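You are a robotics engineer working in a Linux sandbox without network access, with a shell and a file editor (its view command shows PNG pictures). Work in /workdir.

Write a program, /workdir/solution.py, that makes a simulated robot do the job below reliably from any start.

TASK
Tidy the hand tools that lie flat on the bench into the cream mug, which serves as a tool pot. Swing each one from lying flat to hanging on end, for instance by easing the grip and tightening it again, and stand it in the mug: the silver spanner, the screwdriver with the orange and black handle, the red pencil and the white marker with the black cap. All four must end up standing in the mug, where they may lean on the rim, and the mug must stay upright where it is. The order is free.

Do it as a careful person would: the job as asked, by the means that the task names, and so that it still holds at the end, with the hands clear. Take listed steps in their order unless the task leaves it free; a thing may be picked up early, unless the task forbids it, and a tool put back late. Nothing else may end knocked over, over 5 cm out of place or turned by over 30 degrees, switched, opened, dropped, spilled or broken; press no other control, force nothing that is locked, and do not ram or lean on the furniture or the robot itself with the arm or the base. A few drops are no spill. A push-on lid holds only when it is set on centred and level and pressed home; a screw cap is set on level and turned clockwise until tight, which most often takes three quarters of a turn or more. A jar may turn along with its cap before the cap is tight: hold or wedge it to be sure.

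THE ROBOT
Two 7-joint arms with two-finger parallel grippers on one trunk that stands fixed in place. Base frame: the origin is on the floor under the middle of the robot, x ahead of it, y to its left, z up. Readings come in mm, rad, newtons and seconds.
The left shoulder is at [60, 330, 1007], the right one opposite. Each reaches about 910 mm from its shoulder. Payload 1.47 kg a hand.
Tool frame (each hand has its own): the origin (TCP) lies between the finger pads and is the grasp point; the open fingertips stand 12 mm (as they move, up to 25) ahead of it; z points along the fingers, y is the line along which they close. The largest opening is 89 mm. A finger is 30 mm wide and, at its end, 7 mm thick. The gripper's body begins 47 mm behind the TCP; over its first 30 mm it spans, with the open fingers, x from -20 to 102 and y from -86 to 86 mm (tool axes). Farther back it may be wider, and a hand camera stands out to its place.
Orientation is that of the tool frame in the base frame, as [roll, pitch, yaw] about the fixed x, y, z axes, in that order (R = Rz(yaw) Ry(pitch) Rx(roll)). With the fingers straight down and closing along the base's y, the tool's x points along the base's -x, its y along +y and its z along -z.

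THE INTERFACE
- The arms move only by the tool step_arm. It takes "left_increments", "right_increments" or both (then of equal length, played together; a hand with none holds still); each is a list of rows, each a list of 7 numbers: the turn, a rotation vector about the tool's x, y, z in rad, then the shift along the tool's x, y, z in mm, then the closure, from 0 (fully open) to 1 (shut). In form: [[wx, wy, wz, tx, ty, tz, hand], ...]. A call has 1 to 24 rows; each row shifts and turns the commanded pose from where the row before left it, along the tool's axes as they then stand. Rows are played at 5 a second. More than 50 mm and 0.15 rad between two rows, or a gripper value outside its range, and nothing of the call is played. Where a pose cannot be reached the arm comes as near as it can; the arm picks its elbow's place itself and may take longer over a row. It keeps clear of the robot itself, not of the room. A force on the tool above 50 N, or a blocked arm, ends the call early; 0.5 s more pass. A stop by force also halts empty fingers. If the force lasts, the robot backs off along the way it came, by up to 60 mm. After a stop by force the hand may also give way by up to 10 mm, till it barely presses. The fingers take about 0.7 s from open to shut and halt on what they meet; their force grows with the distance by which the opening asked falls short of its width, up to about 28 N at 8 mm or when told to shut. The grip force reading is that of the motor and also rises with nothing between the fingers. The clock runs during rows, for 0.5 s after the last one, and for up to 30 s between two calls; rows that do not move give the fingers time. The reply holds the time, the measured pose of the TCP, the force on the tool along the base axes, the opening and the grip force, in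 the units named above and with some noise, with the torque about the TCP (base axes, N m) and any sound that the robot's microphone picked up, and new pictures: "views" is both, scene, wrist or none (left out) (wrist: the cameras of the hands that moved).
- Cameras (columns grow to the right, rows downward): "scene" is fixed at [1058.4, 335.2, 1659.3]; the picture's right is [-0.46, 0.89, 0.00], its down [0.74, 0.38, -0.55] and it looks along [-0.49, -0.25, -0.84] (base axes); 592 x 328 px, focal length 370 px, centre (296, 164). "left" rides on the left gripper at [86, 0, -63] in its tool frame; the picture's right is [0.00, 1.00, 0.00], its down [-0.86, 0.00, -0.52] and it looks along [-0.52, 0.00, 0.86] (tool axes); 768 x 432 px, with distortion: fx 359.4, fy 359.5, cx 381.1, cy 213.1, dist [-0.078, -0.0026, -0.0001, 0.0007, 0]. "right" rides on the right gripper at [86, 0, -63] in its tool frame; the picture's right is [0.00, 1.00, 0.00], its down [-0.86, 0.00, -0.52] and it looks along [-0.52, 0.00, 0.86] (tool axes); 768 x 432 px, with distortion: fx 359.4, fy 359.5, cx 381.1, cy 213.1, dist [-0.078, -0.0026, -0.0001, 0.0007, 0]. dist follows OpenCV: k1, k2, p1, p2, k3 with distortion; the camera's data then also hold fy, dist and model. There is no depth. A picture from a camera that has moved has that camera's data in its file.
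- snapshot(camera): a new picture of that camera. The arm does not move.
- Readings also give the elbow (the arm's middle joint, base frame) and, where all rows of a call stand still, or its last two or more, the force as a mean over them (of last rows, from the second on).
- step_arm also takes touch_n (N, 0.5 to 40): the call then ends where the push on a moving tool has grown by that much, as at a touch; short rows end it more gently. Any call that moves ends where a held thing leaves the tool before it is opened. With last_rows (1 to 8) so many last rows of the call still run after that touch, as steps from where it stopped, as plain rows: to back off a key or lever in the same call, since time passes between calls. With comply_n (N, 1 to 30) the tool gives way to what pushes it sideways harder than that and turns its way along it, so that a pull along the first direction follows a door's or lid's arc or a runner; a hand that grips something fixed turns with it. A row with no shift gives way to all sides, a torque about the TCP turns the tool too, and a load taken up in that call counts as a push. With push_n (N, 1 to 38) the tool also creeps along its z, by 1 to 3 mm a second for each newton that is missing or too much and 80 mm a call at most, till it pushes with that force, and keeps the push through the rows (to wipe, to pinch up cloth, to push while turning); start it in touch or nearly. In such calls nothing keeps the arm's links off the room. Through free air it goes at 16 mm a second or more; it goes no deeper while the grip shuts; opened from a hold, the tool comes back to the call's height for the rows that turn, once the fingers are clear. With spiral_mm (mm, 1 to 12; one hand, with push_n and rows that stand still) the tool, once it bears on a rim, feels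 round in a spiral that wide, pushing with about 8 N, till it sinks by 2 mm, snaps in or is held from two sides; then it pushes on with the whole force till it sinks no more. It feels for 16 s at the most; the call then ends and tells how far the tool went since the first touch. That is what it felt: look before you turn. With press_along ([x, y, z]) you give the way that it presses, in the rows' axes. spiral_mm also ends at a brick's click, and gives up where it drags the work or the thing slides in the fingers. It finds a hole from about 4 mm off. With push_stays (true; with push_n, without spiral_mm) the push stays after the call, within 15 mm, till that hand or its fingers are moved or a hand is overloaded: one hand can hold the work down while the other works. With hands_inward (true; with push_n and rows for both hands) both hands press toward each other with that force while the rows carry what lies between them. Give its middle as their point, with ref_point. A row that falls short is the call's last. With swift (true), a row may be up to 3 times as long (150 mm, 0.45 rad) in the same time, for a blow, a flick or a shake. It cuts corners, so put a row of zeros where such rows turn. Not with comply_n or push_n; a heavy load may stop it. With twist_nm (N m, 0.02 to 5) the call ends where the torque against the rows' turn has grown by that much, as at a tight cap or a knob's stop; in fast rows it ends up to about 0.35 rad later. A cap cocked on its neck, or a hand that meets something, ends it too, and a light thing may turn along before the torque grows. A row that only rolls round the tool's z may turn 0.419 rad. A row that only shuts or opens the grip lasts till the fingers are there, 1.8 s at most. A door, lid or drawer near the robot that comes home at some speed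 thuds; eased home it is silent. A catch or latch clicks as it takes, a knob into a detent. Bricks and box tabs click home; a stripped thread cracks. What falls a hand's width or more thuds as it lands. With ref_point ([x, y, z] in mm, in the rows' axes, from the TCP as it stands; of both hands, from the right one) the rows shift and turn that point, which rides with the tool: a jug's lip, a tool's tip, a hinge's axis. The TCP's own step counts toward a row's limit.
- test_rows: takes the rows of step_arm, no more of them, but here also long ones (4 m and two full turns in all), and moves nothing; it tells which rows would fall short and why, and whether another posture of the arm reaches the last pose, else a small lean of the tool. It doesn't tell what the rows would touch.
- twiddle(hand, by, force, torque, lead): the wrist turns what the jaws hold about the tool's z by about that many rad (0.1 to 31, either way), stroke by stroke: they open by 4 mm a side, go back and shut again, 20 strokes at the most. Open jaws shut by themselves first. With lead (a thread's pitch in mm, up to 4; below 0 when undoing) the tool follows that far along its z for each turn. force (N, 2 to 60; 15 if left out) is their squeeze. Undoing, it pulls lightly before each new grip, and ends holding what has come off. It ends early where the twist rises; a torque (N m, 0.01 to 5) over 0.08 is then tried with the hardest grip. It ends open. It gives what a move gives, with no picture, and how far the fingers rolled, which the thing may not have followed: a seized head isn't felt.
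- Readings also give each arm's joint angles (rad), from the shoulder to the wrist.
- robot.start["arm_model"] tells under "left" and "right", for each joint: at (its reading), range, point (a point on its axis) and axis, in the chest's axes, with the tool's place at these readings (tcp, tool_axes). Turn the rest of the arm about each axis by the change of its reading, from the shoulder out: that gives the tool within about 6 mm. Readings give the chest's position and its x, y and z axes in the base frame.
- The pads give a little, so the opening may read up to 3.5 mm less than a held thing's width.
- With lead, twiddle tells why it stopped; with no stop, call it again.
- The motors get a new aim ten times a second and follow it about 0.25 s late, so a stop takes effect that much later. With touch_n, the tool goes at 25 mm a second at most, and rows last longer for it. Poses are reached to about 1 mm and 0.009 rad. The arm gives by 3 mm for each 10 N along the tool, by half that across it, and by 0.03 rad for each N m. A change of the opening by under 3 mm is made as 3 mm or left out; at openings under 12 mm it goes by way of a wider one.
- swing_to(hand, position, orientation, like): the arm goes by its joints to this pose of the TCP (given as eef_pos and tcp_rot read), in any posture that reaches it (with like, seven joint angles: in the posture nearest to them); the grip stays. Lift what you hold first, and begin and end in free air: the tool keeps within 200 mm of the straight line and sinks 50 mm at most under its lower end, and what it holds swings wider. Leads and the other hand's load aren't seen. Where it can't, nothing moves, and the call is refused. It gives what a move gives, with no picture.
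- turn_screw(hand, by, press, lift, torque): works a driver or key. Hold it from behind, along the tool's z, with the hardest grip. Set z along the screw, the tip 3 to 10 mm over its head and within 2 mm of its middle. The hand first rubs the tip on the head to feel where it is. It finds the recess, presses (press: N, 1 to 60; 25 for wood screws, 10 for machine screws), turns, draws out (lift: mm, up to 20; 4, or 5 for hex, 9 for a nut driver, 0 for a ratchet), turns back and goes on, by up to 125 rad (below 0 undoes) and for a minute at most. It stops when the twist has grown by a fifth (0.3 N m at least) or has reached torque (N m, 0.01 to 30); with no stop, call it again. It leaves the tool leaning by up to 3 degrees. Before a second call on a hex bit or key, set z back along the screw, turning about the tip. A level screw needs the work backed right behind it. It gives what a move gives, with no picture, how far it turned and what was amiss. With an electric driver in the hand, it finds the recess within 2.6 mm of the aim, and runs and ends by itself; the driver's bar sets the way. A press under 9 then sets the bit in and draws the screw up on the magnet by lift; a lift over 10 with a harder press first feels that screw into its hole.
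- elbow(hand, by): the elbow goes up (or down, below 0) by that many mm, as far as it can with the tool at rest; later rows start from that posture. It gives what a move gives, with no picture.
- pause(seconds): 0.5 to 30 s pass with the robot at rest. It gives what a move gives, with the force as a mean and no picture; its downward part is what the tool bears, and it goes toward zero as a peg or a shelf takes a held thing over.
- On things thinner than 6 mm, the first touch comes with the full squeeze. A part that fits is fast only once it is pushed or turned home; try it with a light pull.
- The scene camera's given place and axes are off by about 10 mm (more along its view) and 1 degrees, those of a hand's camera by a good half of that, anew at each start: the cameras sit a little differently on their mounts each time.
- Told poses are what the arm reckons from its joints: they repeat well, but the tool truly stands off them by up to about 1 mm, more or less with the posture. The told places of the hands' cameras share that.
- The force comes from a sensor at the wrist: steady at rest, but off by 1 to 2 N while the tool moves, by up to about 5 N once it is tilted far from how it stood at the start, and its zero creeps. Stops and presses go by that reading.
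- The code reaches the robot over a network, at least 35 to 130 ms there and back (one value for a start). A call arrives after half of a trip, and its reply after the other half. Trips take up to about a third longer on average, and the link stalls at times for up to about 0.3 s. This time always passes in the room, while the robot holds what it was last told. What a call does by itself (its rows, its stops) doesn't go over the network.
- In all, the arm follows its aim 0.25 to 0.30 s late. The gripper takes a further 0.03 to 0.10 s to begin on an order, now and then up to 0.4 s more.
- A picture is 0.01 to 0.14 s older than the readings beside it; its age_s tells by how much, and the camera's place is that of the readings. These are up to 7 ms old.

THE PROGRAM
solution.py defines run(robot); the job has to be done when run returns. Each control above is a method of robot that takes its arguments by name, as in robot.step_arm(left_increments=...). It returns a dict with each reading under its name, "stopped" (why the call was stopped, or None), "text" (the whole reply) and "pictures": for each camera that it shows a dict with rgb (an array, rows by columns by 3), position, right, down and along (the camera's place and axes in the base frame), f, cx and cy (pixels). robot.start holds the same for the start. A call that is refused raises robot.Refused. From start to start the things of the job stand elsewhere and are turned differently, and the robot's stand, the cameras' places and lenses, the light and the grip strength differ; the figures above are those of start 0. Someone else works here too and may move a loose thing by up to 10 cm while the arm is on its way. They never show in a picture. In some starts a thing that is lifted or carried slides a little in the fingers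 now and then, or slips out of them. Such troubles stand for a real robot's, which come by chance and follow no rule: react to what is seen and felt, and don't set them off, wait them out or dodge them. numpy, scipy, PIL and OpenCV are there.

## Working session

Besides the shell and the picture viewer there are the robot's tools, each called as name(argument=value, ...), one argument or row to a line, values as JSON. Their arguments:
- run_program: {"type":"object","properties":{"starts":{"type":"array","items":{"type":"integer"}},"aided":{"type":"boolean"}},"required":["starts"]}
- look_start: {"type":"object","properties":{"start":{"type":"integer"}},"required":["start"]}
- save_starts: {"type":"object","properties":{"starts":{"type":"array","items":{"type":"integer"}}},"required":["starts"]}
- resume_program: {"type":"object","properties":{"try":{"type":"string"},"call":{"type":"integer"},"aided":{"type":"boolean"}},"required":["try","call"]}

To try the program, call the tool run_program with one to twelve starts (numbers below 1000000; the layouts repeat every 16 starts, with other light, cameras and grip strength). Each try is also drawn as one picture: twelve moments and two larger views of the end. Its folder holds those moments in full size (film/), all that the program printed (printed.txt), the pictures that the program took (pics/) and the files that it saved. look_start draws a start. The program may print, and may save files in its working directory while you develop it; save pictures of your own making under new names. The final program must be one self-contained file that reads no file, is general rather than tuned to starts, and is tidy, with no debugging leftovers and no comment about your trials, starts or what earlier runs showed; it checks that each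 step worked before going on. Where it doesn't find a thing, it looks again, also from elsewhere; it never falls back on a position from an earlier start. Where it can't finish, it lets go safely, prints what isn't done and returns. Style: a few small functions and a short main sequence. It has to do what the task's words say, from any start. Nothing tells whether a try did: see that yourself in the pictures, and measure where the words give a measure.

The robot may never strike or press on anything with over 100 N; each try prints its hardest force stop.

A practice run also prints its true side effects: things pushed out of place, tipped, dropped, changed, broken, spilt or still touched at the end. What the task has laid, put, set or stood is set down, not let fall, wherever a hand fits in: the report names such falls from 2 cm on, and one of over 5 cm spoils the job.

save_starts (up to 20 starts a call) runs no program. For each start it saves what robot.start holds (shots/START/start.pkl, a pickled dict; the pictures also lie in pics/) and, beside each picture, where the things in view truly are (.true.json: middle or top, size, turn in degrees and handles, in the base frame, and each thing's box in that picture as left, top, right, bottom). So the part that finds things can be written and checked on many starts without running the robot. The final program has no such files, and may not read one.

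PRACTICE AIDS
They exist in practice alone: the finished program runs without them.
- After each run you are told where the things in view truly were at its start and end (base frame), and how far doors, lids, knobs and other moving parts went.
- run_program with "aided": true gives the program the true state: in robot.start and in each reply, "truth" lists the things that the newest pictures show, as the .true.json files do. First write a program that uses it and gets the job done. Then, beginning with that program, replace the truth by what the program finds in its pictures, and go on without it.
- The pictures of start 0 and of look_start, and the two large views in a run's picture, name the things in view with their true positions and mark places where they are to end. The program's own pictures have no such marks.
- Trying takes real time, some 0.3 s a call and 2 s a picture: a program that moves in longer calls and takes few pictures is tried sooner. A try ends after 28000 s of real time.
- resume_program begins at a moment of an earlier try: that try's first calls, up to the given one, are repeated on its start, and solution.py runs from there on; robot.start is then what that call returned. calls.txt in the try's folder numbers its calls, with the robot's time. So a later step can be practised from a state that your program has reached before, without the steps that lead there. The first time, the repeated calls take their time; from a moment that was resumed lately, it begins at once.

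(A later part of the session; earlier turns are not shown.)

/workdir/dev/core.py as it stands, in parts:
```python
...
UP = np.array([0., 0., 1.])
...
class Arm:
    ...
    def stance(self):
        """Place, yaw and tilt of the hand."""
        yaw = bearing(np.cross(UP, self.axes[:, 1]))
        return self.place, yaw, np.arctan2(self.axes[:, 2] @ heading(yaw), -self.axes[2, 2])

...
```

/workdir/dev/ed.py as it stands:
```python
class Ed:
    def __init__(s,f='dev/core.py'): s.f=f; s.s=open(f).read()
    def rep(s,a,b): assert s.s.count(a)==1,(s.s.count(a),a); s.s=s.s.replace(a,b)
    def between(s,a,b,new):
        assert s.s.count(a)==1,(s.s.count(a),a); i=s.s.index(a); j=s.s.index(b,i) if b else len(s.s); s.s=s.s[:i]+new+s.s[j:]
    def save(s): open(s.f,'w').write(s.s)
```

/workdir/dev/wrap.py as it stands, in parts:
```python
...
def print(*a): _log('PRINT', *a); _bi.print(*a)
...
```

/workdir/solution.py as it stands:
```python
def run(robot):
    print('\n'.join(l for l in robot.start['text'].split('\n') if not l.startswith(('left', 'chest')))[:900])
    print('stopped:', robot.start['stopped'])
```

```bash
cd /workdir; cat > tmp/e.py <<'EOF'
import sys; sys.path.insert(0,'dev')
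from ed import Ed
e=Ed()
e.rep('''    """Moves the tool in from the front edge, just off the bench, so that a slip does not send it to the floor."""
    place, yaw, tilt = arm.stance()
''','''    """Moves the tool in from the front edge, low over the bench, so that a slip does not send it to the floor.

    The fingertips stay just high enough to pass over the tool, should it drop.
    """
    (place, yaw, tilt), thickness = arm.stance(), tool.outline.thickness
''')
e.rep('''    way = np.arange(0, distance, 10)[:, None] * (1, 0, 0) + UP * 8
''','''    way = np.arange(0, distance, 10)[:, None] * (1, 0, 0) + UP * (4 + (thickness + min(arm.width, thickness)) / 2)
''')
e.save()
EOF
python3 tmp/e.py; awk 'length>120' dev/core.py; cp dev/core.py dev/core_v9.py; cp dev/core.py solution.py; grep -A15 '^def skim' solution.py; python3 -c "import solution"; rm -rf __pycache__
```

```text
def skim(arm, world, tool, grip):
    """Moves the tool in from the front edge, low over the bench, so that a slip does not send it to the floor.

    The fingertips stay just high enough to pass over the tool, should it drop.
    """
    (place, yaw, tilt), thickness = arm.stance(), tool.outline.thickness
    rod = tool.balls(*tool.held(grip, place, arm.axes))
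    distance = world.mug[0] - max(rod[:, 0].mean() + 30, rod[:, 0].max() - 30)
    way = np.arange(0, distance, 10)[:, None] * (1, 0, 0) + UP * (4 + (thickness + min(arm.width, thickness)) / 2)
    moved = shifted(np.vstack([rod, hand_balls(place, arm.axes, arm.width)]), way)
    free = way[np.cumprod(np.minimum(world.room_by_mug(moved), world.room(moved, world.lying)) > 20) > 0]
    if len(free) > 2:
        arm.go(*(arm.above((point, yaw, tilt), point[2]) for point in place + free[[0, -1]]))


def touch_down(arm, world, tool, grip, stance):
```

run_program(
  starts=[7201,7202,7203,7204,7205,7206,7207,7208,7209,7210,7211,7212],
)

```text
start 7201: the program ran to its end; ended at 379 s after 202 calls; force stops 0; side effects: none; picture: runs/034_start7201/film.png
truly, at the start (base frame, mm): spanner middle [656.0, 217.0, 754.0], turned 166.0 degrees; mug middle [672.0, 90.0, 797.0], turned 116.0 degrees; cross screwdriver middle [590.0, -200.0, 765.0], turned -90.0 degrees; pencil middle [731.0, 406.0, 754.0], turned -136.0 degrees; whiteboard marker middle [677.0, -226.0, 759.0], turned -90.0 degrees
truly, at the end (base frame, mm): spanner middle [668.0, 103.0, 843.0], turned 75.0 degrees; mug middle [672.0, 90.0, 797.0], turned 116.0 degrees; cross screwdriver middle [680.0, 101.0, 847.0], turned 87.0 degrees; pencil middle [666.0, 50.0, 835.0], turned -71.0 degrees; whiteboard marker middle [703.0, 85.0, 835.0], turned 37.0 degrees
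truly, parts that move: home key slides from 0 (shut) to 2 (open) mm: -0 at the start, -0 to -0 on the way, -0 at the end; tilt down key slides from 0 (shut) to 2 (open) mm: -0 at the start, -0 to -0 on the way, -0 at the end; shutter key slides from 0 (shut) to 2 (open) mm: -0 at the start, -0 to -0 on the way, -0 at the end; elbow down key slides from 0 (shut) to 2 (open) mm: -0 at the start, -0 to -0 on the way, -0 at the end; tilt up key slides from 0 (shut) to 2 (open) mm: -0 at the start, -0 to -0 on the way, -0 at the end; elbow up key slides from 0 (shut) to 2 (open) mm: -0 at the start, -0 to -0 on the way, -0 at the end; lift down key slides from 0 (shut) to 2 (open) mm: -0 at the start, -0 to -0 on the way, -0 at the end; parts scale tare button slides from 0 (shut) to 2 (open) mm: -0 at the start, -0 to -0 on the way, -0 at the end
screwdriver: the fingers do not hold it
All four tools stand in the mug.

start 7202: the program ran to its end; ended at 512 s after 286 calls; force stops 0; side effects: none; picture: runs/034_start7202/film.png
truly, at the start (base frame, mm): spanner middle [560.0, 150.0, 754.0], turned -98.0 degrees; mug middle [684.0, 54.0, 797.0], turned 159.0 degrees; cross screwdriver middle [587.0, -146.0, 765.0], turned 165.0 degrees; pencil middle [658.0, 294.0, 754.0], turned -118.0 degrees; whiteboard marker middle [677.0, -226.0, 759.0], turned -90.0 degrees; black marker cap middle [620.0, -226.0, 759.0], turned -90.0 degrees
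truly, at the end (base frame, mm): spanner middle [695.0, 79.0, 844.0], turned -83.0 degrees; mug middle [684.0, 54.0, 797.0], turned 159.0 degrees; cross screwdriver middle [697.0, 34.0, 858.0], turned 25.0 degrees; pencil middle [676.0, 31.0, 837.0], turned 93.0 degrees; whiteboard marker middle [717.0, 58.0, 834.0], turned 49.0 degrees
truly, parts that move: home key slides from 0 (shut) to 2 (open) mm: -0 at the start, -0 to -0 on the way, -0 at the end; shutter key slides from 0 (shut) to 2 (open) mm: -0 at the start, -0 to -0 on the way, -0 at the end; tilt up key slides from 0 (shut) to 2 (open) mm: -0 at the start, -0 to -0 on the way, -0 at the end; pan right key slides from 0 (shut) to 2 (open) mm: -0 at the start, -0 to -0 on the way, -0 at the end; tilt down key slides from 0 (shut) to 2 (open) mm: -0 at the start, -0 to -0 on the way, -0 at the end; elbow down key slides from 0 (shut) to 2 (open) mm: -0 at the start, -0 to -0 on the way, -0 at the end; lift down key slides from 0 (shut) to 2 (open) mm: -0 at the start, -0 to -0 on the way, -0 at the end; parts scale tare button slides from 0 (shut) to 2 (open) mm: -0 at the start, -0 to -0 on the way, -0 at the end
screwdriver: it has slipped
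screwdriver: it has slipped
pencil: the fingers do not hold it
All four tools stand in the mug.

start 7203: the program ran to its end; ended at 437 s after 248 calls; force stops 0; side effects: none; picture: runs/034_start7203/film.png
truly, at the start (base frame, mm): spanner middle [408.0, 231.0, 754.0], turned 41.0 degrees; mug middle [511.0, 23.0, 797.0], turned -51.0 degrees; cross screwdriver middle [404.0, -171.0, 765.0], turned -84.0 degrees; pencil middle [566.0, 359.0, 754.0], turned -96.0 degrees; whiteboard marker middle [527.0, -276.0, 759.0], turned -90.0 degrees; thumb nut middle [650.0, 60.0, 764.0], turned -63.0 degrees; short printed finger link middle [675.0, 205.0, 754.0], turned -114.0 degrees; clamp plate middle [650.0, 60.0, 762.0], turned -63.0 degrees; long printed finger link middle [715.0, 235.0, 754.0], turned -38.0 degrees; black marker cap middle [470.0, -276.0, 759.0], turned -90.0 degrees; toothed pulley middle [725.0, 105.0, 758.0], turned -90.0 degrees; home key middle [647.0, 454.0, 778.0], slid to -0.0 (shut 0.0, open 2.0)
truly, at the end (base frame, mm): spanner middle [496.0, 69.0, 843.0], turned -70.0 degrees; mug middle [511.0, 23.0, 797.0], turned -51.0 degrees; cross screwdriver middle [489.0, 25.0, 858.0], turned -87.0 degrees; pencil middle [471.0, 32.0, 837.0], turned 69.0 degrees; whiteboard marker middle [518.0, 42.0, 834.0], turned 42.0 degrees; parts scale tare button middle [639.0, -415.0, 769.0], slid to -0.0 (shut 0.0, open 2.0); black marker cap middle [517.0, 43.0, 777.0], turned 42.0 degrees
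truly, parts that move: home key slides from 0 (shut) to 2 (open) mm: -0 at the start, -0 to -0 on the way, -0 at the end; parts scale tare button slides from 0 (shut) to 2 (open) mm: -0 at the start, -0 to -0 on the way, -0 at the end; shutter key slides from 0 (shut) to 2 (open) mm: -0 at the start, -0 to -0 on the way, -0 at the end; tilt down key slides from 0 (shut) to 2 (open) mm: -0 at the start, -0 to -0 on the way, -0 at the end; tilt up key slides from 0 (shut) to 2 (open) mm: -0 at the start, -0 to -0 on the way, -0 at the end; elbow down key slides from 0 (shut) to 2 (open) mm: -0 at the start, -0 to -0 on the way, -0 at the end; elbow up key slides from 0 (shut) to 2 (open) mm: -0 at the start, -0 to -0 on the way, -0 at the end; lift down key slides from 0 (shut) to 2 (open) mm: -0 at the start, -0 to -0 on the way, -0 at the end
screwdriver: the fingers do not hold it
pencil: it has slipped
All four tools stand in the mug.

start 7204: the program ran to its end; ended at 399 s after 213 calls; force stops 0; side effects: none; picture: runs/034_start7204/film.png
truly, at the start (base frame, mm): spanner middle [624.0, 231.0, 754.0], turned 167.0 degrees; mug middle [697.0, 7.0, 797.0], turned -92.0 degrees; cross screwdriver middle [541.0, -219.0, 765.0], turned -90.0 degrees; pencil middle [685.0, 395.0, 754.0], turned -67.0 degrees; whiteboard marker middle [677.0, -226.0, 759.0], turned -90.0 degrees
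truly, at the end (base frame, mm): spanner middle [687.0, 55.0, 842.0], turned -49.0 degrees; mug middle [697.0, 7.0, 797.0], turned -92.0 degrees; cross screwdriver middle [711.0, 3.0, 857.0], turned -28.0 degrees; pencil middle [683.0, 4.0, 833.0], turned -82.0 degrees; whiteboard marker middle [715.0, 32.0, 834.0], turned 35.0 degrees
truly, parts that move: home key slides from 0 (shut) to 2 (open) mm: -0 at the start, -0 to -0 on the way, -0 at the end; tilt down key slides from 0 (shut) to 2 (open) mm: -0 at the start, -0 to -0 on the way, -0 at the end; shutter key slides from 0 (shut) to 2 (open) mm: -0 at the start, -0 to -0 on the way, -0 at the end; elbow down key slides from 0 (shut) to 2 (open) mm: -0 at the start, -0 to -0 on the way, -0 at the end; tilt up key slides from 0 (shut) to 2 (open) mm: -0 at the start, -0 to -0 on the way, -0 at the end; elbow up key slides from 0 (shut) to 2 (open) mm: -0 at the start, -0 to -0 on the way, -0 at the end; lift down key slides from 0 (shut) to 2 (open) mm: -0 at the start, -0 to -0 on the way, -0 at the end; parts scale tare button slides from 0 (shut) to 2 (open) mm: -0 at the start, -0 to -0 on the way, -0 at the end
spanner: it has slid too far in the fingers
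All four tools stand in the mug.

start 7205: the program ran to its end; ended at 314 s after 162 calls; force stops 0; side effects: none; picture: runs/034_start7205/film.png
truly, at the start (base frame, mm): spanner middle [531.0, 200.0, 754.0], turned -100.0 degrees; mug middle [699.0, 43.0, 797.0], turned 96.0 degrees; cross screwdriver middle [641.0, -196.0, 765.0], turned 163.0 degrees; pencil middle [674.0, 230.0, 754.0], turned 59.0 degrees; whiteboard marker middle [677.0, -276.0, 759.0], turned -90.0 degrees; black marker cap middle [620.0, -276.0, 759.0], turned -90.0 degrees
truly, at the end (base frame, mm): spanner middle [683.0, 12.0, 832.0], turned 62.0 degrees; mug middle [699.0, 42.0, 797.0], turned 95.0 degrees; cross screwdriver middle [713.0, 1.0, 857.0], turned -30.0 degrees; pencil middle [687.0, 3.0, 832.0], turned 103.0 degrees; whiteboard marker middle [718.0, 30.0, 834.0], turned 42.0 degrees
truly, parts that move: home key slides from 0 (shut) to 2 (open) mm: -0 at the start, -0 to -0 on the way, -0 at the end; tilt down key slides from 0 (shut) to 2 (open) mm: -0 at the start, -0 to -0 on the way, -0 at the end; shutter key slides from 0 (shut) to 2 (open) mm: -0 at the start, -0 to -0 on the way, -0 at the end; elbow down key slides from 0 (shut) to 2 (open) mm: -0 at the start, -0 to -0 on the way, -0 at the end; tilt up key slides from 0 (shut) to 2 (open) mm: -0 at the start, -0 to -0 on the way, -0 at the end; lift down key slides from 0 (shut) to 2 (open) mm: -0 at the start, -0 to -0 on the way, -0 at the end; elbow up key slides from 0 (shut) to 2 (open) mm: -0 at the start, -0 to -0 on the way, -0 at the end; lens focus ring turns from 0 (shut) to 120 (open) degrees: 0 at the start, 0 to 0 on the way, 0 at the end
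All four tools stand in the mug.

start 7206: the program ran to its end; ended at 319 s after 165 calls; force stops 0; side effects: none; picture: runs/034_start7206/film.png
truly, at the start (base frame, mm): spanner middle [480.0, 260.0, 754.0], turned -98.0 degrees; mug middle [627.0, 141.0, 797.0], turned -16.0 degrees; cross screwdriver middle [516.0, -100.0, 765.0], turned -138.0 degrees; pencil middle [648.0, 279.0, 754.0], turned -153.0 degrees; whiteboard marker middle [627.0, -226.0, 759.0], turned -90.0 degrees; black marker cap middle [570.0, -226.0, 759.0], turned -90.0 degrees
truly, at the end (base frame, mm): spanner middle [600.0, 177.0, 843.0], turned -70.0 degrees; mug middle [627.0, 141.0, 797.0], turned -16.0 degrees; cross screwdriver middle [605.0, 128.0, 858.0], turned -96.0 degrees; pencil middle [588.0, 128.0, 835.0], turned 96.0 degrees; whiteboard marker middle [628.0, 154.0, 834.0], turned 45.0 degrees; black marker cap middle [628.0, 155.0, 777.0], turned 45.0 degrees
truly, parts that move: home key slides from 0 (shut) to 2 (open) mm: -0 at the start, -0 to -0 on the way, -0 at the end; shutter key slides from 0 (shut) to 2 (open) mm: -0 at the start, -0 to -0 on the way, -0 at the end; tilt down key slides from 0 (shut) to 2 (open) mm: -0 at the start, -0 to -0 on the way, -0 at the end; tilt up key slides from 0 (shut) to 2 (open) mm: -0 at the start, -0 to -0 on the way, -0 at the end; elbow down key slides from 0 (shut) to 2 (open) mm: -0 at the start, -0 to -0 on the way, -0 at the end; elbow up key slides from 0 (shut) to 2 (open) mm: -0 at the start, -0 to -0 on the way, -0 at the end; camera head turns from 0 (shut) to 40 (open) degrees: 0 at the start, 0 to 0 on the way, 0 at the end; parts scale tare button slides from 0 (shut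) to 2 (open) mm: -0 at the start, -0 to -0 on the way, -0 at the end
All four tools stand in the mug.

start 7207: the program ran to its end; ended at 364 s after 195 calls; force stops 0; side effects: none; picture: runs/034_start7207/film.png
truly, at the start (base frame, mm): spanner middle [580.0, 155.0, 754.0], turned 82.0 degrees; mug middle [710.0, -84.0, 797.0], turned 14.0 degrees; cross screwdriver middle [602.0, -279.0, 765.0], turned 82.0 degrees; pencil middle [718.0, 229.0, 754.0], turned 173.0 degrees; whiteboard marker middle [727.0, -276.0, 759.0], turned -90.0 degrees
truly, at the end (base frame, mm): spanner middle [681.0, -58.0, 843.0], turned -74.0 degrees; mug middle [710.0, -84.0, 797.0], turned 14.0 degrees; cross screwdriver middle [689.0, -104.0, 858.0], turned -111.0 degrees; pencil middle [673.0, -109.0, 836.0], turned -79.0 degrees; whiteboard marker middle [711.0, -77.0, 813.0], turned 114.0 degrees
truly, parts that move: home key slides from 0 (shut) to 2 (open) mm: -0 at the start, -0 to -0 on the way, -0 at the end; tilt down key slides from 0 (shut) to 2 (open) mm: -0 at the start, -0 to -0 on the way, -0 at the end; shutter key slides from 0 (shut) to 2 (open) mm: -0 at the start, -0 to -0 on the way, -0 at the end; elbow down key slides from 0 (shut) to 2 (open) mm: -0 at the start, -0 to -0 on the way, -0 at the end; tilt up key slides from 0 (shut) to 2 (open) mm: -0 at the start, -0 to -0 on the way, -0 at the end; lift down key slides from 0 (shut) to 2 (open) mm: -0 at the start, -0 to -0 on the way, -0 at the end; elbow up key slides from 0 (shut) to 2 (open) mm: -0 at the start, -0 to -0 on the way, -0 at the end; pan right key slides from 0 (shut) to 2 (open) mm: -0 at the start, -0 to -0 on the way, -0 at the end
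pencil: it has slipped
All four tools stand in the mug.

start 7208: the program ran to its end; ended at 590 s after 320 calls; force stops 0; side effects: none; picture: runs/034_start7208/film.png
truly, at the start (base frame, mm): spanner middle [638.0, 290.0, 754.0], turned -82.0 degrees; mug middle [688.0, 15.0, 797.0], turned -21.0 degrees; cross screwdriver middle [550.0, -294.0, 765.0], turned 87.0 degrees; pencil middle [752.0, 264.0, 754.0], turned -64.0 degrees; whiteboard marker middle [677.0, -276.0, 759.0], turned -90.0 degrees; black marker cap middle [620.0, -276.0, 759.0], turned -90.0 degrees
truly, at the end (base frame, mm): spanner middle [662.0, 54.0, 843.0], turned -85.0 degrees; mug middle [686.0, 18.0, 797.0], turned -16.0 degrees; cross screwdriver middle [668.0, 6.0, 858.0], turned -99.0 degrees; pencil middle [650.0, 3.0, 834.0], turned -83.0 degrees; whiteboard marker middle [687.0, 34.0, 834.0], turned 37.0 degrees
truly, parts that move: home key slides from 0 (shut) to 2 (open) mm: -0 at the start, -0 to -0 on the way, -0 at the end; tilt down key slides from 0 (shut) to 2 (open) mm: -0 at the start, -0 to -0 on the way, -0 at the end; shutter key slides from 0 (shut) to 2 (open) mm: -0 at the start, -0 to -0 on the way, -0 at the end; elbow down key slides from 0 (shut) to 2 (open) mm: -0 at the start, -0 to -0 on the way, -0 at the end; tilt up key slides from 0 (shut) to 2 (open) mm: -0 at the start, -0 to -0 on the way, -0 at the end; lift down key slides from 0 (shut) to 2 (open) mm: -0 at the start, -0 to -0 on the way, -0 at the end; elbow up key slides from 0 (shut) to 2 (open) mm: -0 at the start, -0 to -0 on the way, -0 at the end; lens focus ring turns from 0 (shut) to 120 (open) degrees: 0 at the start, 0 to 0 on the way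, 0 at the end
screwdriver: the fingers do not hold it
screwdriver: it has slipped
pencil: it has slipped
pencil: it has slipped
All four tools stand in the mug.

start 7209: the program ran to its end; ended at 603 s after 343 calls; force stops 0; side effects: none; picture: runs/034_start7209/film.png
truly, at the start (base frame, mm): spanner middle [614.0, 204.0, 754.0], turned 83.0 degrees; mug middle [705.0, 111.0, 797.0], turned 99.0 degrees; cross screwdriver middle [562.0, -194.0, 765.0], turned 92.0 degrees; pencil middle [765.0, 353.0, 754.0], turned -132.0 degrees; whiteboard marker middle [677.0, -276.0, 759.0], turned -90.0 degrees; black marker cap middle [620.0, -276.0, 759.0], turned -90.0 degrees
truly, at the end (base frame, mm): spanner middle [708.0, 125.0, 843.0], turned 94.0 degrees; mug middle [705.0, 111.0, 797.0], turned 99.0 degrees; cross screwdriver middle [731.0, 85.0, 854.0], turned 1.0 degrees; pencil middle [689.0, 78.0, 831.0], turned 79.0 degrees; whiteboard marker middle [731.0, 101.0, 835.0], turned 40.0 degrees
truly, parts that move: home key slides from 0 (shut) to 2 (open) mm: -0 at the start, -0 to -0 on the way, -0 at the end; tilt down key slides from 0 (shut) to 2 (open) mm: -0 at the start, -0 to -0 on the way, -0 at the end; shutter key slides from 0 (shut) to 2 (open) mm: -0 at the start, -0 to -0 on the way, -0 at the end; elbow down key slides from 0 (shut) to 2 (open) mm: -0 at the start, -0 to -0 on the way, -0 at the end; tilt up key slides from 0 (shut) to 2 (open) mm: -0 at the start, -0 to -0 on the way, -0 at the end; lift down key slides from 0 (shut) to 2 (open) mm: -0 at the start, -0 to -0 on the way, -0 at the end; elbow up key slides from 0 (shut) to 2 (open) mm: -0 at the start, -0 to -0 on the way, -0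 at the end; lens focus ring turns from 0 (shut) to 120 (open) degrees: 0 at the start, 0 to 0 on the way, 0 at the end
screwdriver: it has slipped
screwdriver: it has slipped
pencil: the fingers do not hold it
All four tools stand in the mug.

start 7210: the program ran to its end; ended at 323 s after 162 calls; force stops 0; side effects: none; picture: runs/034_start7210/film.png
truly, at the start (base frame, mm): spanner middle [521.0, 305.0, 754.0], turned -98.0 degrees; mug middle [628.0, 187.0, 797.0], turned 161.0 degrees; cross screwdriver middle [480.0, -96.0, 765.0], turned -104.0 degrees; pencil middle [687.0, 407.0, 754.0], turned 34.0 degrees; whiteboard marker middle [627.0, -176.0, 759.0], turned -90.0 degrees; black marker cap middle [570.0, -176.0, 759.0], turned -90.0 degrees
truly, at the end (base frame, mm): spanner middle [627.0, 199.0, 842.0], turned 16.0 degrees; mug middle [628.0, 187.0, 797.0], turned 161.0 degrees; cross screwdriver middle [642.0, 164.0, 858.0], turned -93.0 degrees; pencil middle [614.0, 184.0, 842.0], turned 153.0 degrees; whiteboard marker middle [663.0, 191.0, 834.0], turned 58.0 degrees; black marker cap middle [662.0, 192.0, 777.0], turned 58.0 degrees
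truly, parts that move: home key slides from 0 (shut) to 2 (open) mm: -0 at the start, -0 to -0 on the way, -0 at the end; shutter key slides from 0 (shut) to 2 (open) mm: -0 at the start, -0 to -0 on the way, -0 at the end; tilt down key slides from 0 (shut) to 2 (open) mm: -0 at the start, -0 to -0 on the way, -0 at the end; tilt up key slides from 0 (shut) to 2 (open) mm: -0 at the start, -0 to -0 on the way, -0 at the end; elbow down key slides from 0 (shut) to 2 (open) mm: -0 at the start, -0 to -0 on the way, -0 at the end; lens focus ring turns from 0 (shut) to 120 (open) degrees: 0 at the start, 0 to 0 on the way, 0 at the end; camera head turns from 0 (shut) to 40 (open) degrees: 0 at the start, 0 to 0 on the way, 0 at the end; parts scale tare button slides from 0 (shut) to 2 (open) mm: -0 at the start, -0 to -0 on the way, -0 at the end
All four tools stand in the mug.

start 7211: the program ran to its end; ended at 397 s after 200 calls; force stops 0; side effects: none; picture: runs/034_start7211/film.png
truly, at the start (base frame, mm): spanner middle [576.0, 313.0, 754.0], turned 104.0 degrees; mug middle [640.0, 39.0, 797.0], turned -114.0 degrees; cross screwdriver middle [493.0, -148.0, 765.0], turned 87.0 degrees; pencil middle [620.0, 176.0, 754.0], turned -15.0 degrees; whiteboard marker middle [627.0, -276.0, 759.0], turned -90.0 degrees
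truly, at the end (base frame, mm): spanner middle [638.0, 87.0, 843.0], turned -73.0 degrees; mug middle [640.0, 39.0, 797.0], turned -114.0 degrees; cross screwdriver middle [640.0, 41.0, 858.0], turned -106.0 degrees; pencil middle [619.0, 43.0, 841.0], turned -111.0 degrees; whiteboard marker middle [663.0, 63.0, 834.0], turned 35.0 degrees
truly, parts that move: home key slides from 0 (shut) to 2 (open) mm: -0 at the start, -0 to -0 on the way, -0 at the end; tilt down key slides from 0 (shut) to 2 (open) mm: -0 at the start, -0 to -0 on the way, -0 at the end; shutter key slides from 0 (shut) to 2 (open) mm: -0 at the start, -0 to -0 on the way, -0 at the end; elbow down key slides from 0 (shut) to 2 (open) mm: -0 at the start, -0 to -0 on the way, -0 at the end; tilt up key slides from 0 (shut) to 2 (open) mm: -0 at the start, -0 to -0 on the way, -0 at the end; elbow up key slides from 0 (shut) to 2 (open) mm: -0 at the start, -0 to -0 on the way, -0 at the end; lift down key slides from 0 (shut) to 2 (open) mm: -0 at the start, -0 to -0 on the way, -0 at the end; parts scale tare button slides from 0 (shut) to 2 (open) mm: -0 at the start, -0 to -0 on the way, -0 at the end
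pencil: it has slipped
All four tools stand in the mug.

start 7212: the program ran to its end; ended at 541 s after 307 calls; force stops 0; side effects: none; picture: runs/034_start7212/film.png
truly, at the start (base frame, mm): spanner middle [487.0, 394.0, 754.0], turned 102.0 degrees; mug middle [618.0, 51.0, 797.0], turned 14.0 degrees; cross screwdriver middle [540.0, -150.0, 765.0], turned -90.0 degrees; pencil middle [664.0, 419.0, 754.0], turned 108.0 degrees; whiteboard marker middle [627.0, -176.0, 759.0], turned -90.0 degrees; black marker cap middle [570.0, -176.0, 759.0], turned -90.0 degrees
truly, at the end (base frame, mm): spanner middle [593.0, 79.0, 843.0], turned -75.0 degrees; mug middle [618.0, 51.0, 797.0], turned 14.0 degrees; cross screwdriver middle [597.0, 31.0, 858.0], turned -90.0 degrees; pencil middle [580.0, 27.0, 836.0], turned 103.0 degrees; whiteboard marker middle [621.0, 53.0, 834.0], turned 39.0 degrees
truly, parts that move: home key slides from 0 (shut) to 2 (open) mm: -0 at the start, -0 to -0 on the way, -0 at the end; shutter key slides from 0 (shut) to 2 (open) mm: -0 at the start, -0 to -0 on the way, -0 at the end; tilt down key slides from 0 (shut) to 2 (open) mm: -0 at the start, -0 to -0 on the way, -0 at the end; tilt up key slides from 0 (shut) to 2 (open) mm: -0 at the start, -0 to -0 on the way, -0 at the end; elbow down key slides from 0 (shut) to 2 (open) mm: -0 at the start, -0 to -0 on the way, -0 at the end; parts scale tare button slides from 0 (shut) to 2 (open) mm: -0 at the start, -0 to -0 on the way, -0 at the end; tight bore of the green idler wheel slides from 0 (shut) to 5 (open) mm: 0 at the start, 0 to 0 on the way, 0 at the end; lens focus ring turns from 0 (shut) to 120 (open) degrees: 0 at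 the start, 0 to 0 on the way, 0 at the end
screwdriver: it has slipped
screwdriver: it has slipped
screwdriver: it has slipped
All four tools stand in the mug.
```

```bash
cd /workdir; cat > dev/ends.py <<'EOF'
import glob,sys,cv2,numpy as np
rows=[]
for d in sorted(glob.glob('runs/%s_*'%sys.argv[1])):
    fs=sorted(f for f in glob.glob(d+'/pics/*.png') if 'scene' not in f)[-3:]
    ims=[]
    for f,box in zip(fs[:2],((20,400,240,540),(20,400,240,540))):
        im=cv2.imread(f)[box[0]:box[1],box[2]:box[3]]; ims.append(cv2.resize(im,(240,304)))
    im=np.hstack(ims); cv2.putText(im,d.split('start')[1],(4,18),0,.6,(255,255,255),2); rows.append(im)
while len(rows)%3: rows.append(rows[0]*0)
cv2.imwrite('tmp/a.png',np.vstack([np.hstack(rows[i:i+3]) for i in range(0,len(rows),3)]))
EOF
python3 dev/ends.py 034
```

```text
(no output)
```

View /workdir/tmp/a.png

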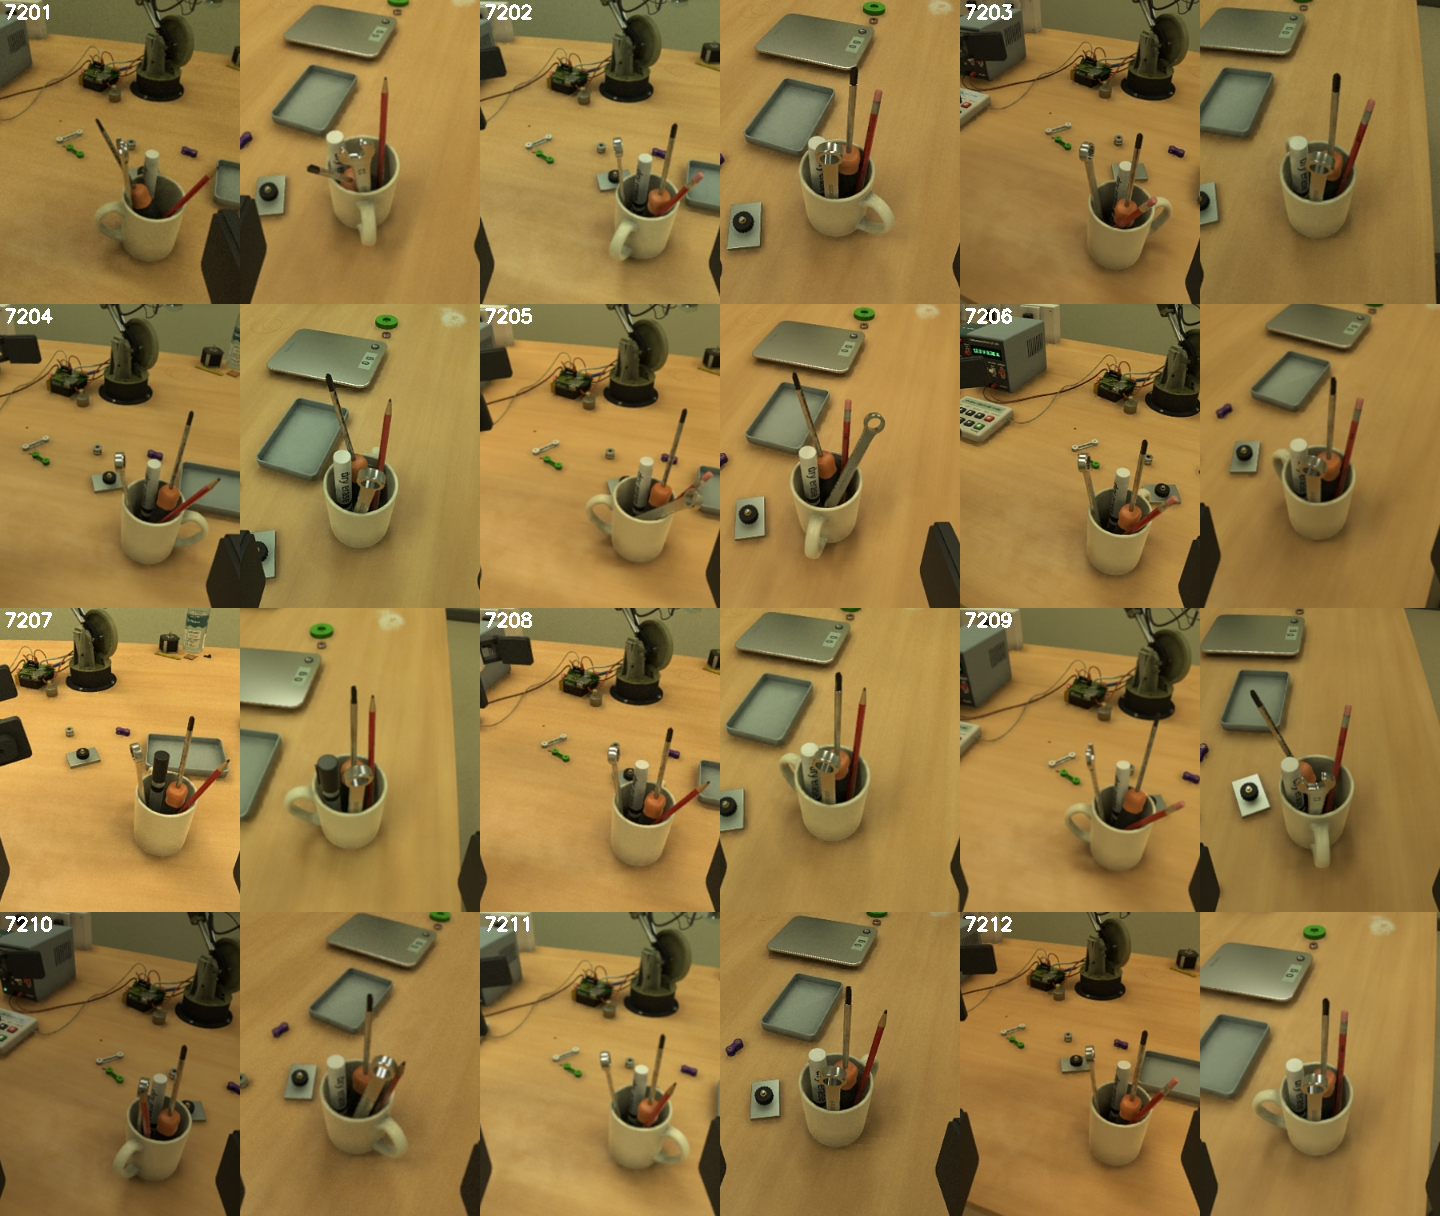

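run_program(
  starts=[7213,7214,7215,7216],
)

```text
start 7213: the program ran to its end; ended at 317 s after 165 calls; force stops 0; side effects: none; picture: runs/035_start7213/film.png
truly, at the start (base frame, mm): spanner middle [565.0, 400.0, 754.0], turned -92.0 degrees; mug middle [617.0, 122.0, 797.0], turned -59.0 degrees; cross screwdriver middle [540.0, -200.0, 765.0], turned -90.0 degrees; pencil middle [674.0, 296.0, 754.0], turned 58.0 degrees; whiteboard marker middle [627.0, -226.0, 759.0], turned -90.0 degrees; black marker cap middle [570.0, -226.0, 759.0], turned -90.0 degrees
truly, at the end (base frame, mm): spanner middle [596.0, 168.0, 844.0], turned -78.0 degrees; mug middle [617.0, 122.0, 797.0], turned -59.0 degrees; cross screwdriver middle [599.0, 123.0, 858.0], turned -98.0 degrees; pencil middle [578.0, 128.0, 842.0], turned -115.0 degrees; whiteboard marker middle [627.0, 147.0, 834.0], turned 51.0 degrees; black marker cap middle [626.0, 148.0, 777.0], turned 51.0 degrees
truly, parts that move: home key slides from 0 (shut) to 2 (open) mm: -0 at the start, -0 to -0 on the way, -0 at the end; shutter key slides from 0 (shut) to 2 (open) mm: -0 at the start, -0 to -0 on the way, -0 at the end; tilt down key slides from 0 (shut) to 2 (open) mm: -0 at the start, -0 to -0 on the way, -0 at the end; tilt up key slides from 0 (shut) to 2 (open) mm: -0 at the start, -0 to -0 on the way, -0 at the end; elbow down key slides from 0 (shut) to 2 (open) mm: -0 at the start, -0 to -0 on the way, -0 at the end; elbow up key slides from 0 (shut) to 2 (open) mm: -0 at the start, -0 to -0 on the way, -0 at the end; lens focus ring turns from 0 (shut) to 120 (open) degrees: 0 at the start, 0 to 0 on the way, 0 at the end; camera head turns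 from 0 (shut) to 40 (open) degrees: 0 at the start, 0 to 0 on the way, 0 at the end
All four tools stand in the mug.

start 7214: the program ran to its end; ended at 341 s after 178 calls; force stops 0; side effects: none; picture: runs/035_start7214/film.png
truly, at the start (base frame, mm): spanner middle [556.0, 321.0, 754.0], turned -76.0 degrees; mug middle [662.0, 52.0, 797.0], turned -80.0 degrees; cross screwdriver middle [590.0, -150.0, 765.0], turned -90.0 degrees; pencil middle [690.0, 430.0, 754.0], turned -131.0 degrees; whiteboard marker middle [677.0, -176.0, 759.0], turned -90.0 degrees; black marker cap middle [620.0, -175.0, 759.0], turned -90.0 degrees
truly, at the end (base frame, mm): spanner middle [638.0, 71.0, 833.0], turned 22.0 degrees; mug middle [662.0, 53.0, 797.0], turned -80.0 degrees; cross screwdriver middle [652.0, 52.0, 858.0], turned -93.0 degrees; pencil middle [636.0, 54.0, 835.0], turned 89.0 degrees; whiteboard marker middle [676.0, 51.0, 834.0], turned 58.0 degrees
truly, parts that move: home key slides from 0 (shut) to 2 (open) mm: -0 at the start, -0 to -0 on the way, -0 at the end; shutter key slides from 0 (shut) to 2 (open) mm: -0 at the start, -0 to -0 on the way, -0 at the end; tilt down key slides from 0 (shut) to 2 (open) mm: -0 at the start, -0 to -0 on the way, -0 at the end; tilt up key slides from 0 (shut) to 2 (open) mm: -0 at the start, -0 to -0 on the way, -0 at the end; elbow down key slides from 0 (shut) to 2 (open) mm: -0 at the start, -0 to -0 on the way, -0 at the end; parts scale tare button slides from 0 (shut) to 2 (open) mm: -0 at the start, -0 to -0 on the way, -0 at the end; tight bore of the green idler wheel slides from 0 (shut) to 5 (open) mm: 0 at the start, 0 to 0 on the way, 0 at the end;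 lens focus ring turns from 0 (shut) to 120 (open) degrees: 0 at the start, 0 to 0 on the way, 0 at the end
All four tools stand in the mug.

start 7215: the program ran to its end; ended at 306 s after 160 calls; force stops 0; side effects: link green was pushed out of place; picture: runs/035_start7215/film.png
truly, at the start (base frame, mm): spanner middle [603.0, 211.0, 754.0], turned 163.0 degrees; mug middle [647.0, -52.0, 797.0], turned -126.0 degrees; cross screwdriver middle [598.0, -194.0, 765.0], turned -6.0 degrees; pencil middle [773.0, 146.0, 754.0], turned 5.0 degrees; whiteboard marker middle [677.0, -276.0, 759.0], turned -90.0 degrees
truly, at the end (base frame, mm): spanner middle [647.0, -7.0, 842.0], turned -61.0 degrees; mug middle [647.0, -52.0, 797.0], turned -126.0 degrees; cross screwdriver middle [648.0, -55.0, 858.0], turned -112.0 degrees; pencil middle [632.0, -48.0, 833.0], turned 74.0 degrees; whiteboard marker middle [675.0, -35.0, 834.0], turned 36.0 degrees
truly, parts that move: home key slides from 0 (shut) to 2 (open) mm: -0 at the start, -0 to -0 on the way, -0 at the end; tilt down key slides from 0 (shut) to 2 (open) mm: -0 at the start, -0 to -0 on the way, -0 at the end; shutter key slides from 0 (shut) to 2 (open) mm: -0 at the start, -0 to -0 on the way, -0 at the end; elbow down key slides from 0 (shut) to 2 (open) mm: -0 at the start, -0 to -0 on the way, -0 at the end; tilt up key slides from 0 (shut) to 2 (open) mm: -0 at the start, -0 to -0 on the way, -0 at the end; lift down key slides from 0 (shut) to 2 (open) mm: -0 at the start, -0 to -0 on the way, -0 at the end; elbow up key slides from 0 (shut) to 2 (open) mm: -0 at the start, -0 to -0 on the way, -0 at the end; parts scale tare button slides from 0 (shut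) to 2 (open) mm: -0 at the start, -0 to -0 on the way, -0 at the end
All four tools stand in the mug.

start 7216: the program ran to its end; ended at 310 s after 163 calls; force stops 0; side effects: none; picture: runs/035_start7216/film.png
truly, at the start (base frame, mm): spanner middle [638.0, 392.0, 754.0], turned -88.0 degrees; mug middle [688.0, 95.0, 797.0], turned 77.0 degrees; cross screwdriver middle [612.0, -47.0, 765.0], turned -16.0 degrees; pencil middle [747.0, 392.0, 754.0], turned -89.0 degrees; whiteboard marker middle [677.0, -176.0, 759.0], turned -90.0 degrees; black marker cap middle [620.0, -176.0, 759.0], turned -90.0 degrees
truly, at the end (base frame, mm): spanner middle [673.0, 109.0, 843.0], turned -77.0 degrees; mug middle [688.0, 95.0, 797.0], turned 77.0 degrees; cross screwdriver middle [674.0, 62.0, 858.0], turned -106.0 degrees; pencil middle [657.0, 65.0, 839.0], turned -94.0 degrees; whiteboard marker middle [703.0, 85.0, 834.0], turned 42.0 degrees
truly, parts that move: home key slides from 0 (shut) to 2 (open) mm: -0 at the start, -0 to -0 on the way, -0 at the end; shutter key slides from 0 (shut) to 2 (open) mm: -0 at the start, -0 to -0 on the way, -0 at the end; tilt down key slides from 0 (shut) to 2 (open) mm: -0 at the start, -0 to -0 on the way, -0 at the end; tilt up key slides from 0 (shut) to 2 (open) mm: -0 at the start, -0 to -0 on the way, -0 at the end; elbow down key slides from 0 (shut) to 2 (open) mm: -0 at the start, -0 to -0 on the way, -0 at the end; parts scale tare button slides from 0 (shut) to 2 (open) mm: -0 at the start, -0 to -0 on the way, -0 at the end; tight bore of the green idler wheel slides from 0 (shut) to 5 (open) mm: 0 at the start, 0 to 0 on the way, 0 at the end; lens focus ring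 turns from 0 (shut) to 120 (open) degrees: 0 at the start, 0 to 0 on the way, 0 at the end
All four tools stand in the mug.
```

```bash
cd /workdir; python3 - <<'EOF'
import glob,json,cv2,numpy as np
fs=[f for f in sorted(glob.glob('runs/035_start7215/pics/*.json')) if 'scene' not in f]
for i,f in enumerate(fs):
    d=json.load(open(f)); print(i,f.split('/')[-1][:-5],[round(x) for x in d['position']],end='; ')
low=[i for i,f in enumerate(fs) if json.load(open(f))['position'][2]<960]
k=low[2]
ims=[cv2.resize(cv2.imread(fs[i][:-5]+'.png'),(640,360)) for i in (3,k,k+1,k+4)]
cv2.imwrite('tmp/a.png',np.vstack([np.hstack(ims[:2]),np.hstack(ims[2:])]))
EOF
echo; for r in 017_start47 019_start63 020_start79 026_start95 027_start111; do grep -A8 -E 'find_lying pencil \[[0-9]+\]' runs/$r/log.txt | grep -E 'plan_grasp|plan_carry' | cut -c1-120; done
```

```text
0 000_left [277, 144, 1221]; 1 000_right [266, -172, 1213]; 2 007_left [637, 362, 1106]; 3 009_left [574, 260, 1165]; 4 012_left [560, 258, 1106]; 5 014_left [644, 158, 1100]; 6 022_right [638, -262, 1106]; 7 024_right [574, -161, 1166]; 8 027_right [561, -159, 1105]; 9 029_right [644, -57, 1099]; 10 038_right [807, -275, 917]; 11 051_left [408, -24, 1121]; 12 053_left [408, -24, 1121]; 13 055_left [408, -24, 1121]; 14 065_left [409, -24, 1120]; 15 070_right [601, -201, 1097]; 16 072_right [650, -52, 1156]; 17 080_right [718, -208, 900]; 18 091_left [409, -26, 1121]; 19 093_left [410, -25, 1121]; 20 095_left [410, -25, 1121]; 21 105_left [409, -25, 1121]; 22 109_right [601, -201, 1097]; 23 111_right [650, -53, 1155]; 24 119_left [629, 134, 918]; 25 129_right [404, -26, 1120]; 26 131_right [404, -27, 1120]; 27 134_right [404, -27, 1120]; 28 136_right [404, -27, 1120]; 29 145_right [406, -27, 1120]; 30 150_left [620, 130, 1098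]; 31 152_left [654, -23, 1156]; 32 159_left [718, 175, 919]; 33 169_right [404, -27, 1121]; 34 171_right [404, -27, 1120]; 35 173_right [404, -27, 1120]; 36 182_right [405, -27, 1121]; 37 187_left [619, 130, 1098]; 38 189_left [652, -22, 1157]; 
 98  192.1 plan_grasp left (147, False, 0.0, False) [715.4 141.3 775. ] yaw -175 (0.2s)
102  199.8 plan_carry [array([716., 141., 890.]), array([716., 141., 890.]), array([617., 264., 890.]), array([617., 264
132  246.5 plan_grasp left (147, False, 0.0, False) [715.5 141.6 775. ] yaw -175 (0.1s)
136  253.7 plan_carry [array([716., 142., 820.]), array([716., 242., 820.]), array([617., 263., 820.]), array([617., 263
 99  192.1 plan_grasp left (147, False, 0.0, False) [716.2 140.9 775. ] yaw -175 (0.1s)
103  199.1 plan_carry [array([716., 140., 890.]), array([716., 140., 890.]), array([617., 263., 890.]), array([617., 263
 96  182.5 plan_grasp left (147, False, 0.0, False) [716.3 140.9 775. ] yaw -174 (0.1s)
100  189.1 plan_carry [646. 264. 820.] h 820 (0.7s)
132  247.2 plan_grasp left (147, False, 0.0, False) [715. 141. 775.] yaw -175 (0.1s)
136  253.5 plan_carry [645. 263. 820.] h 890 (0.7s)
```

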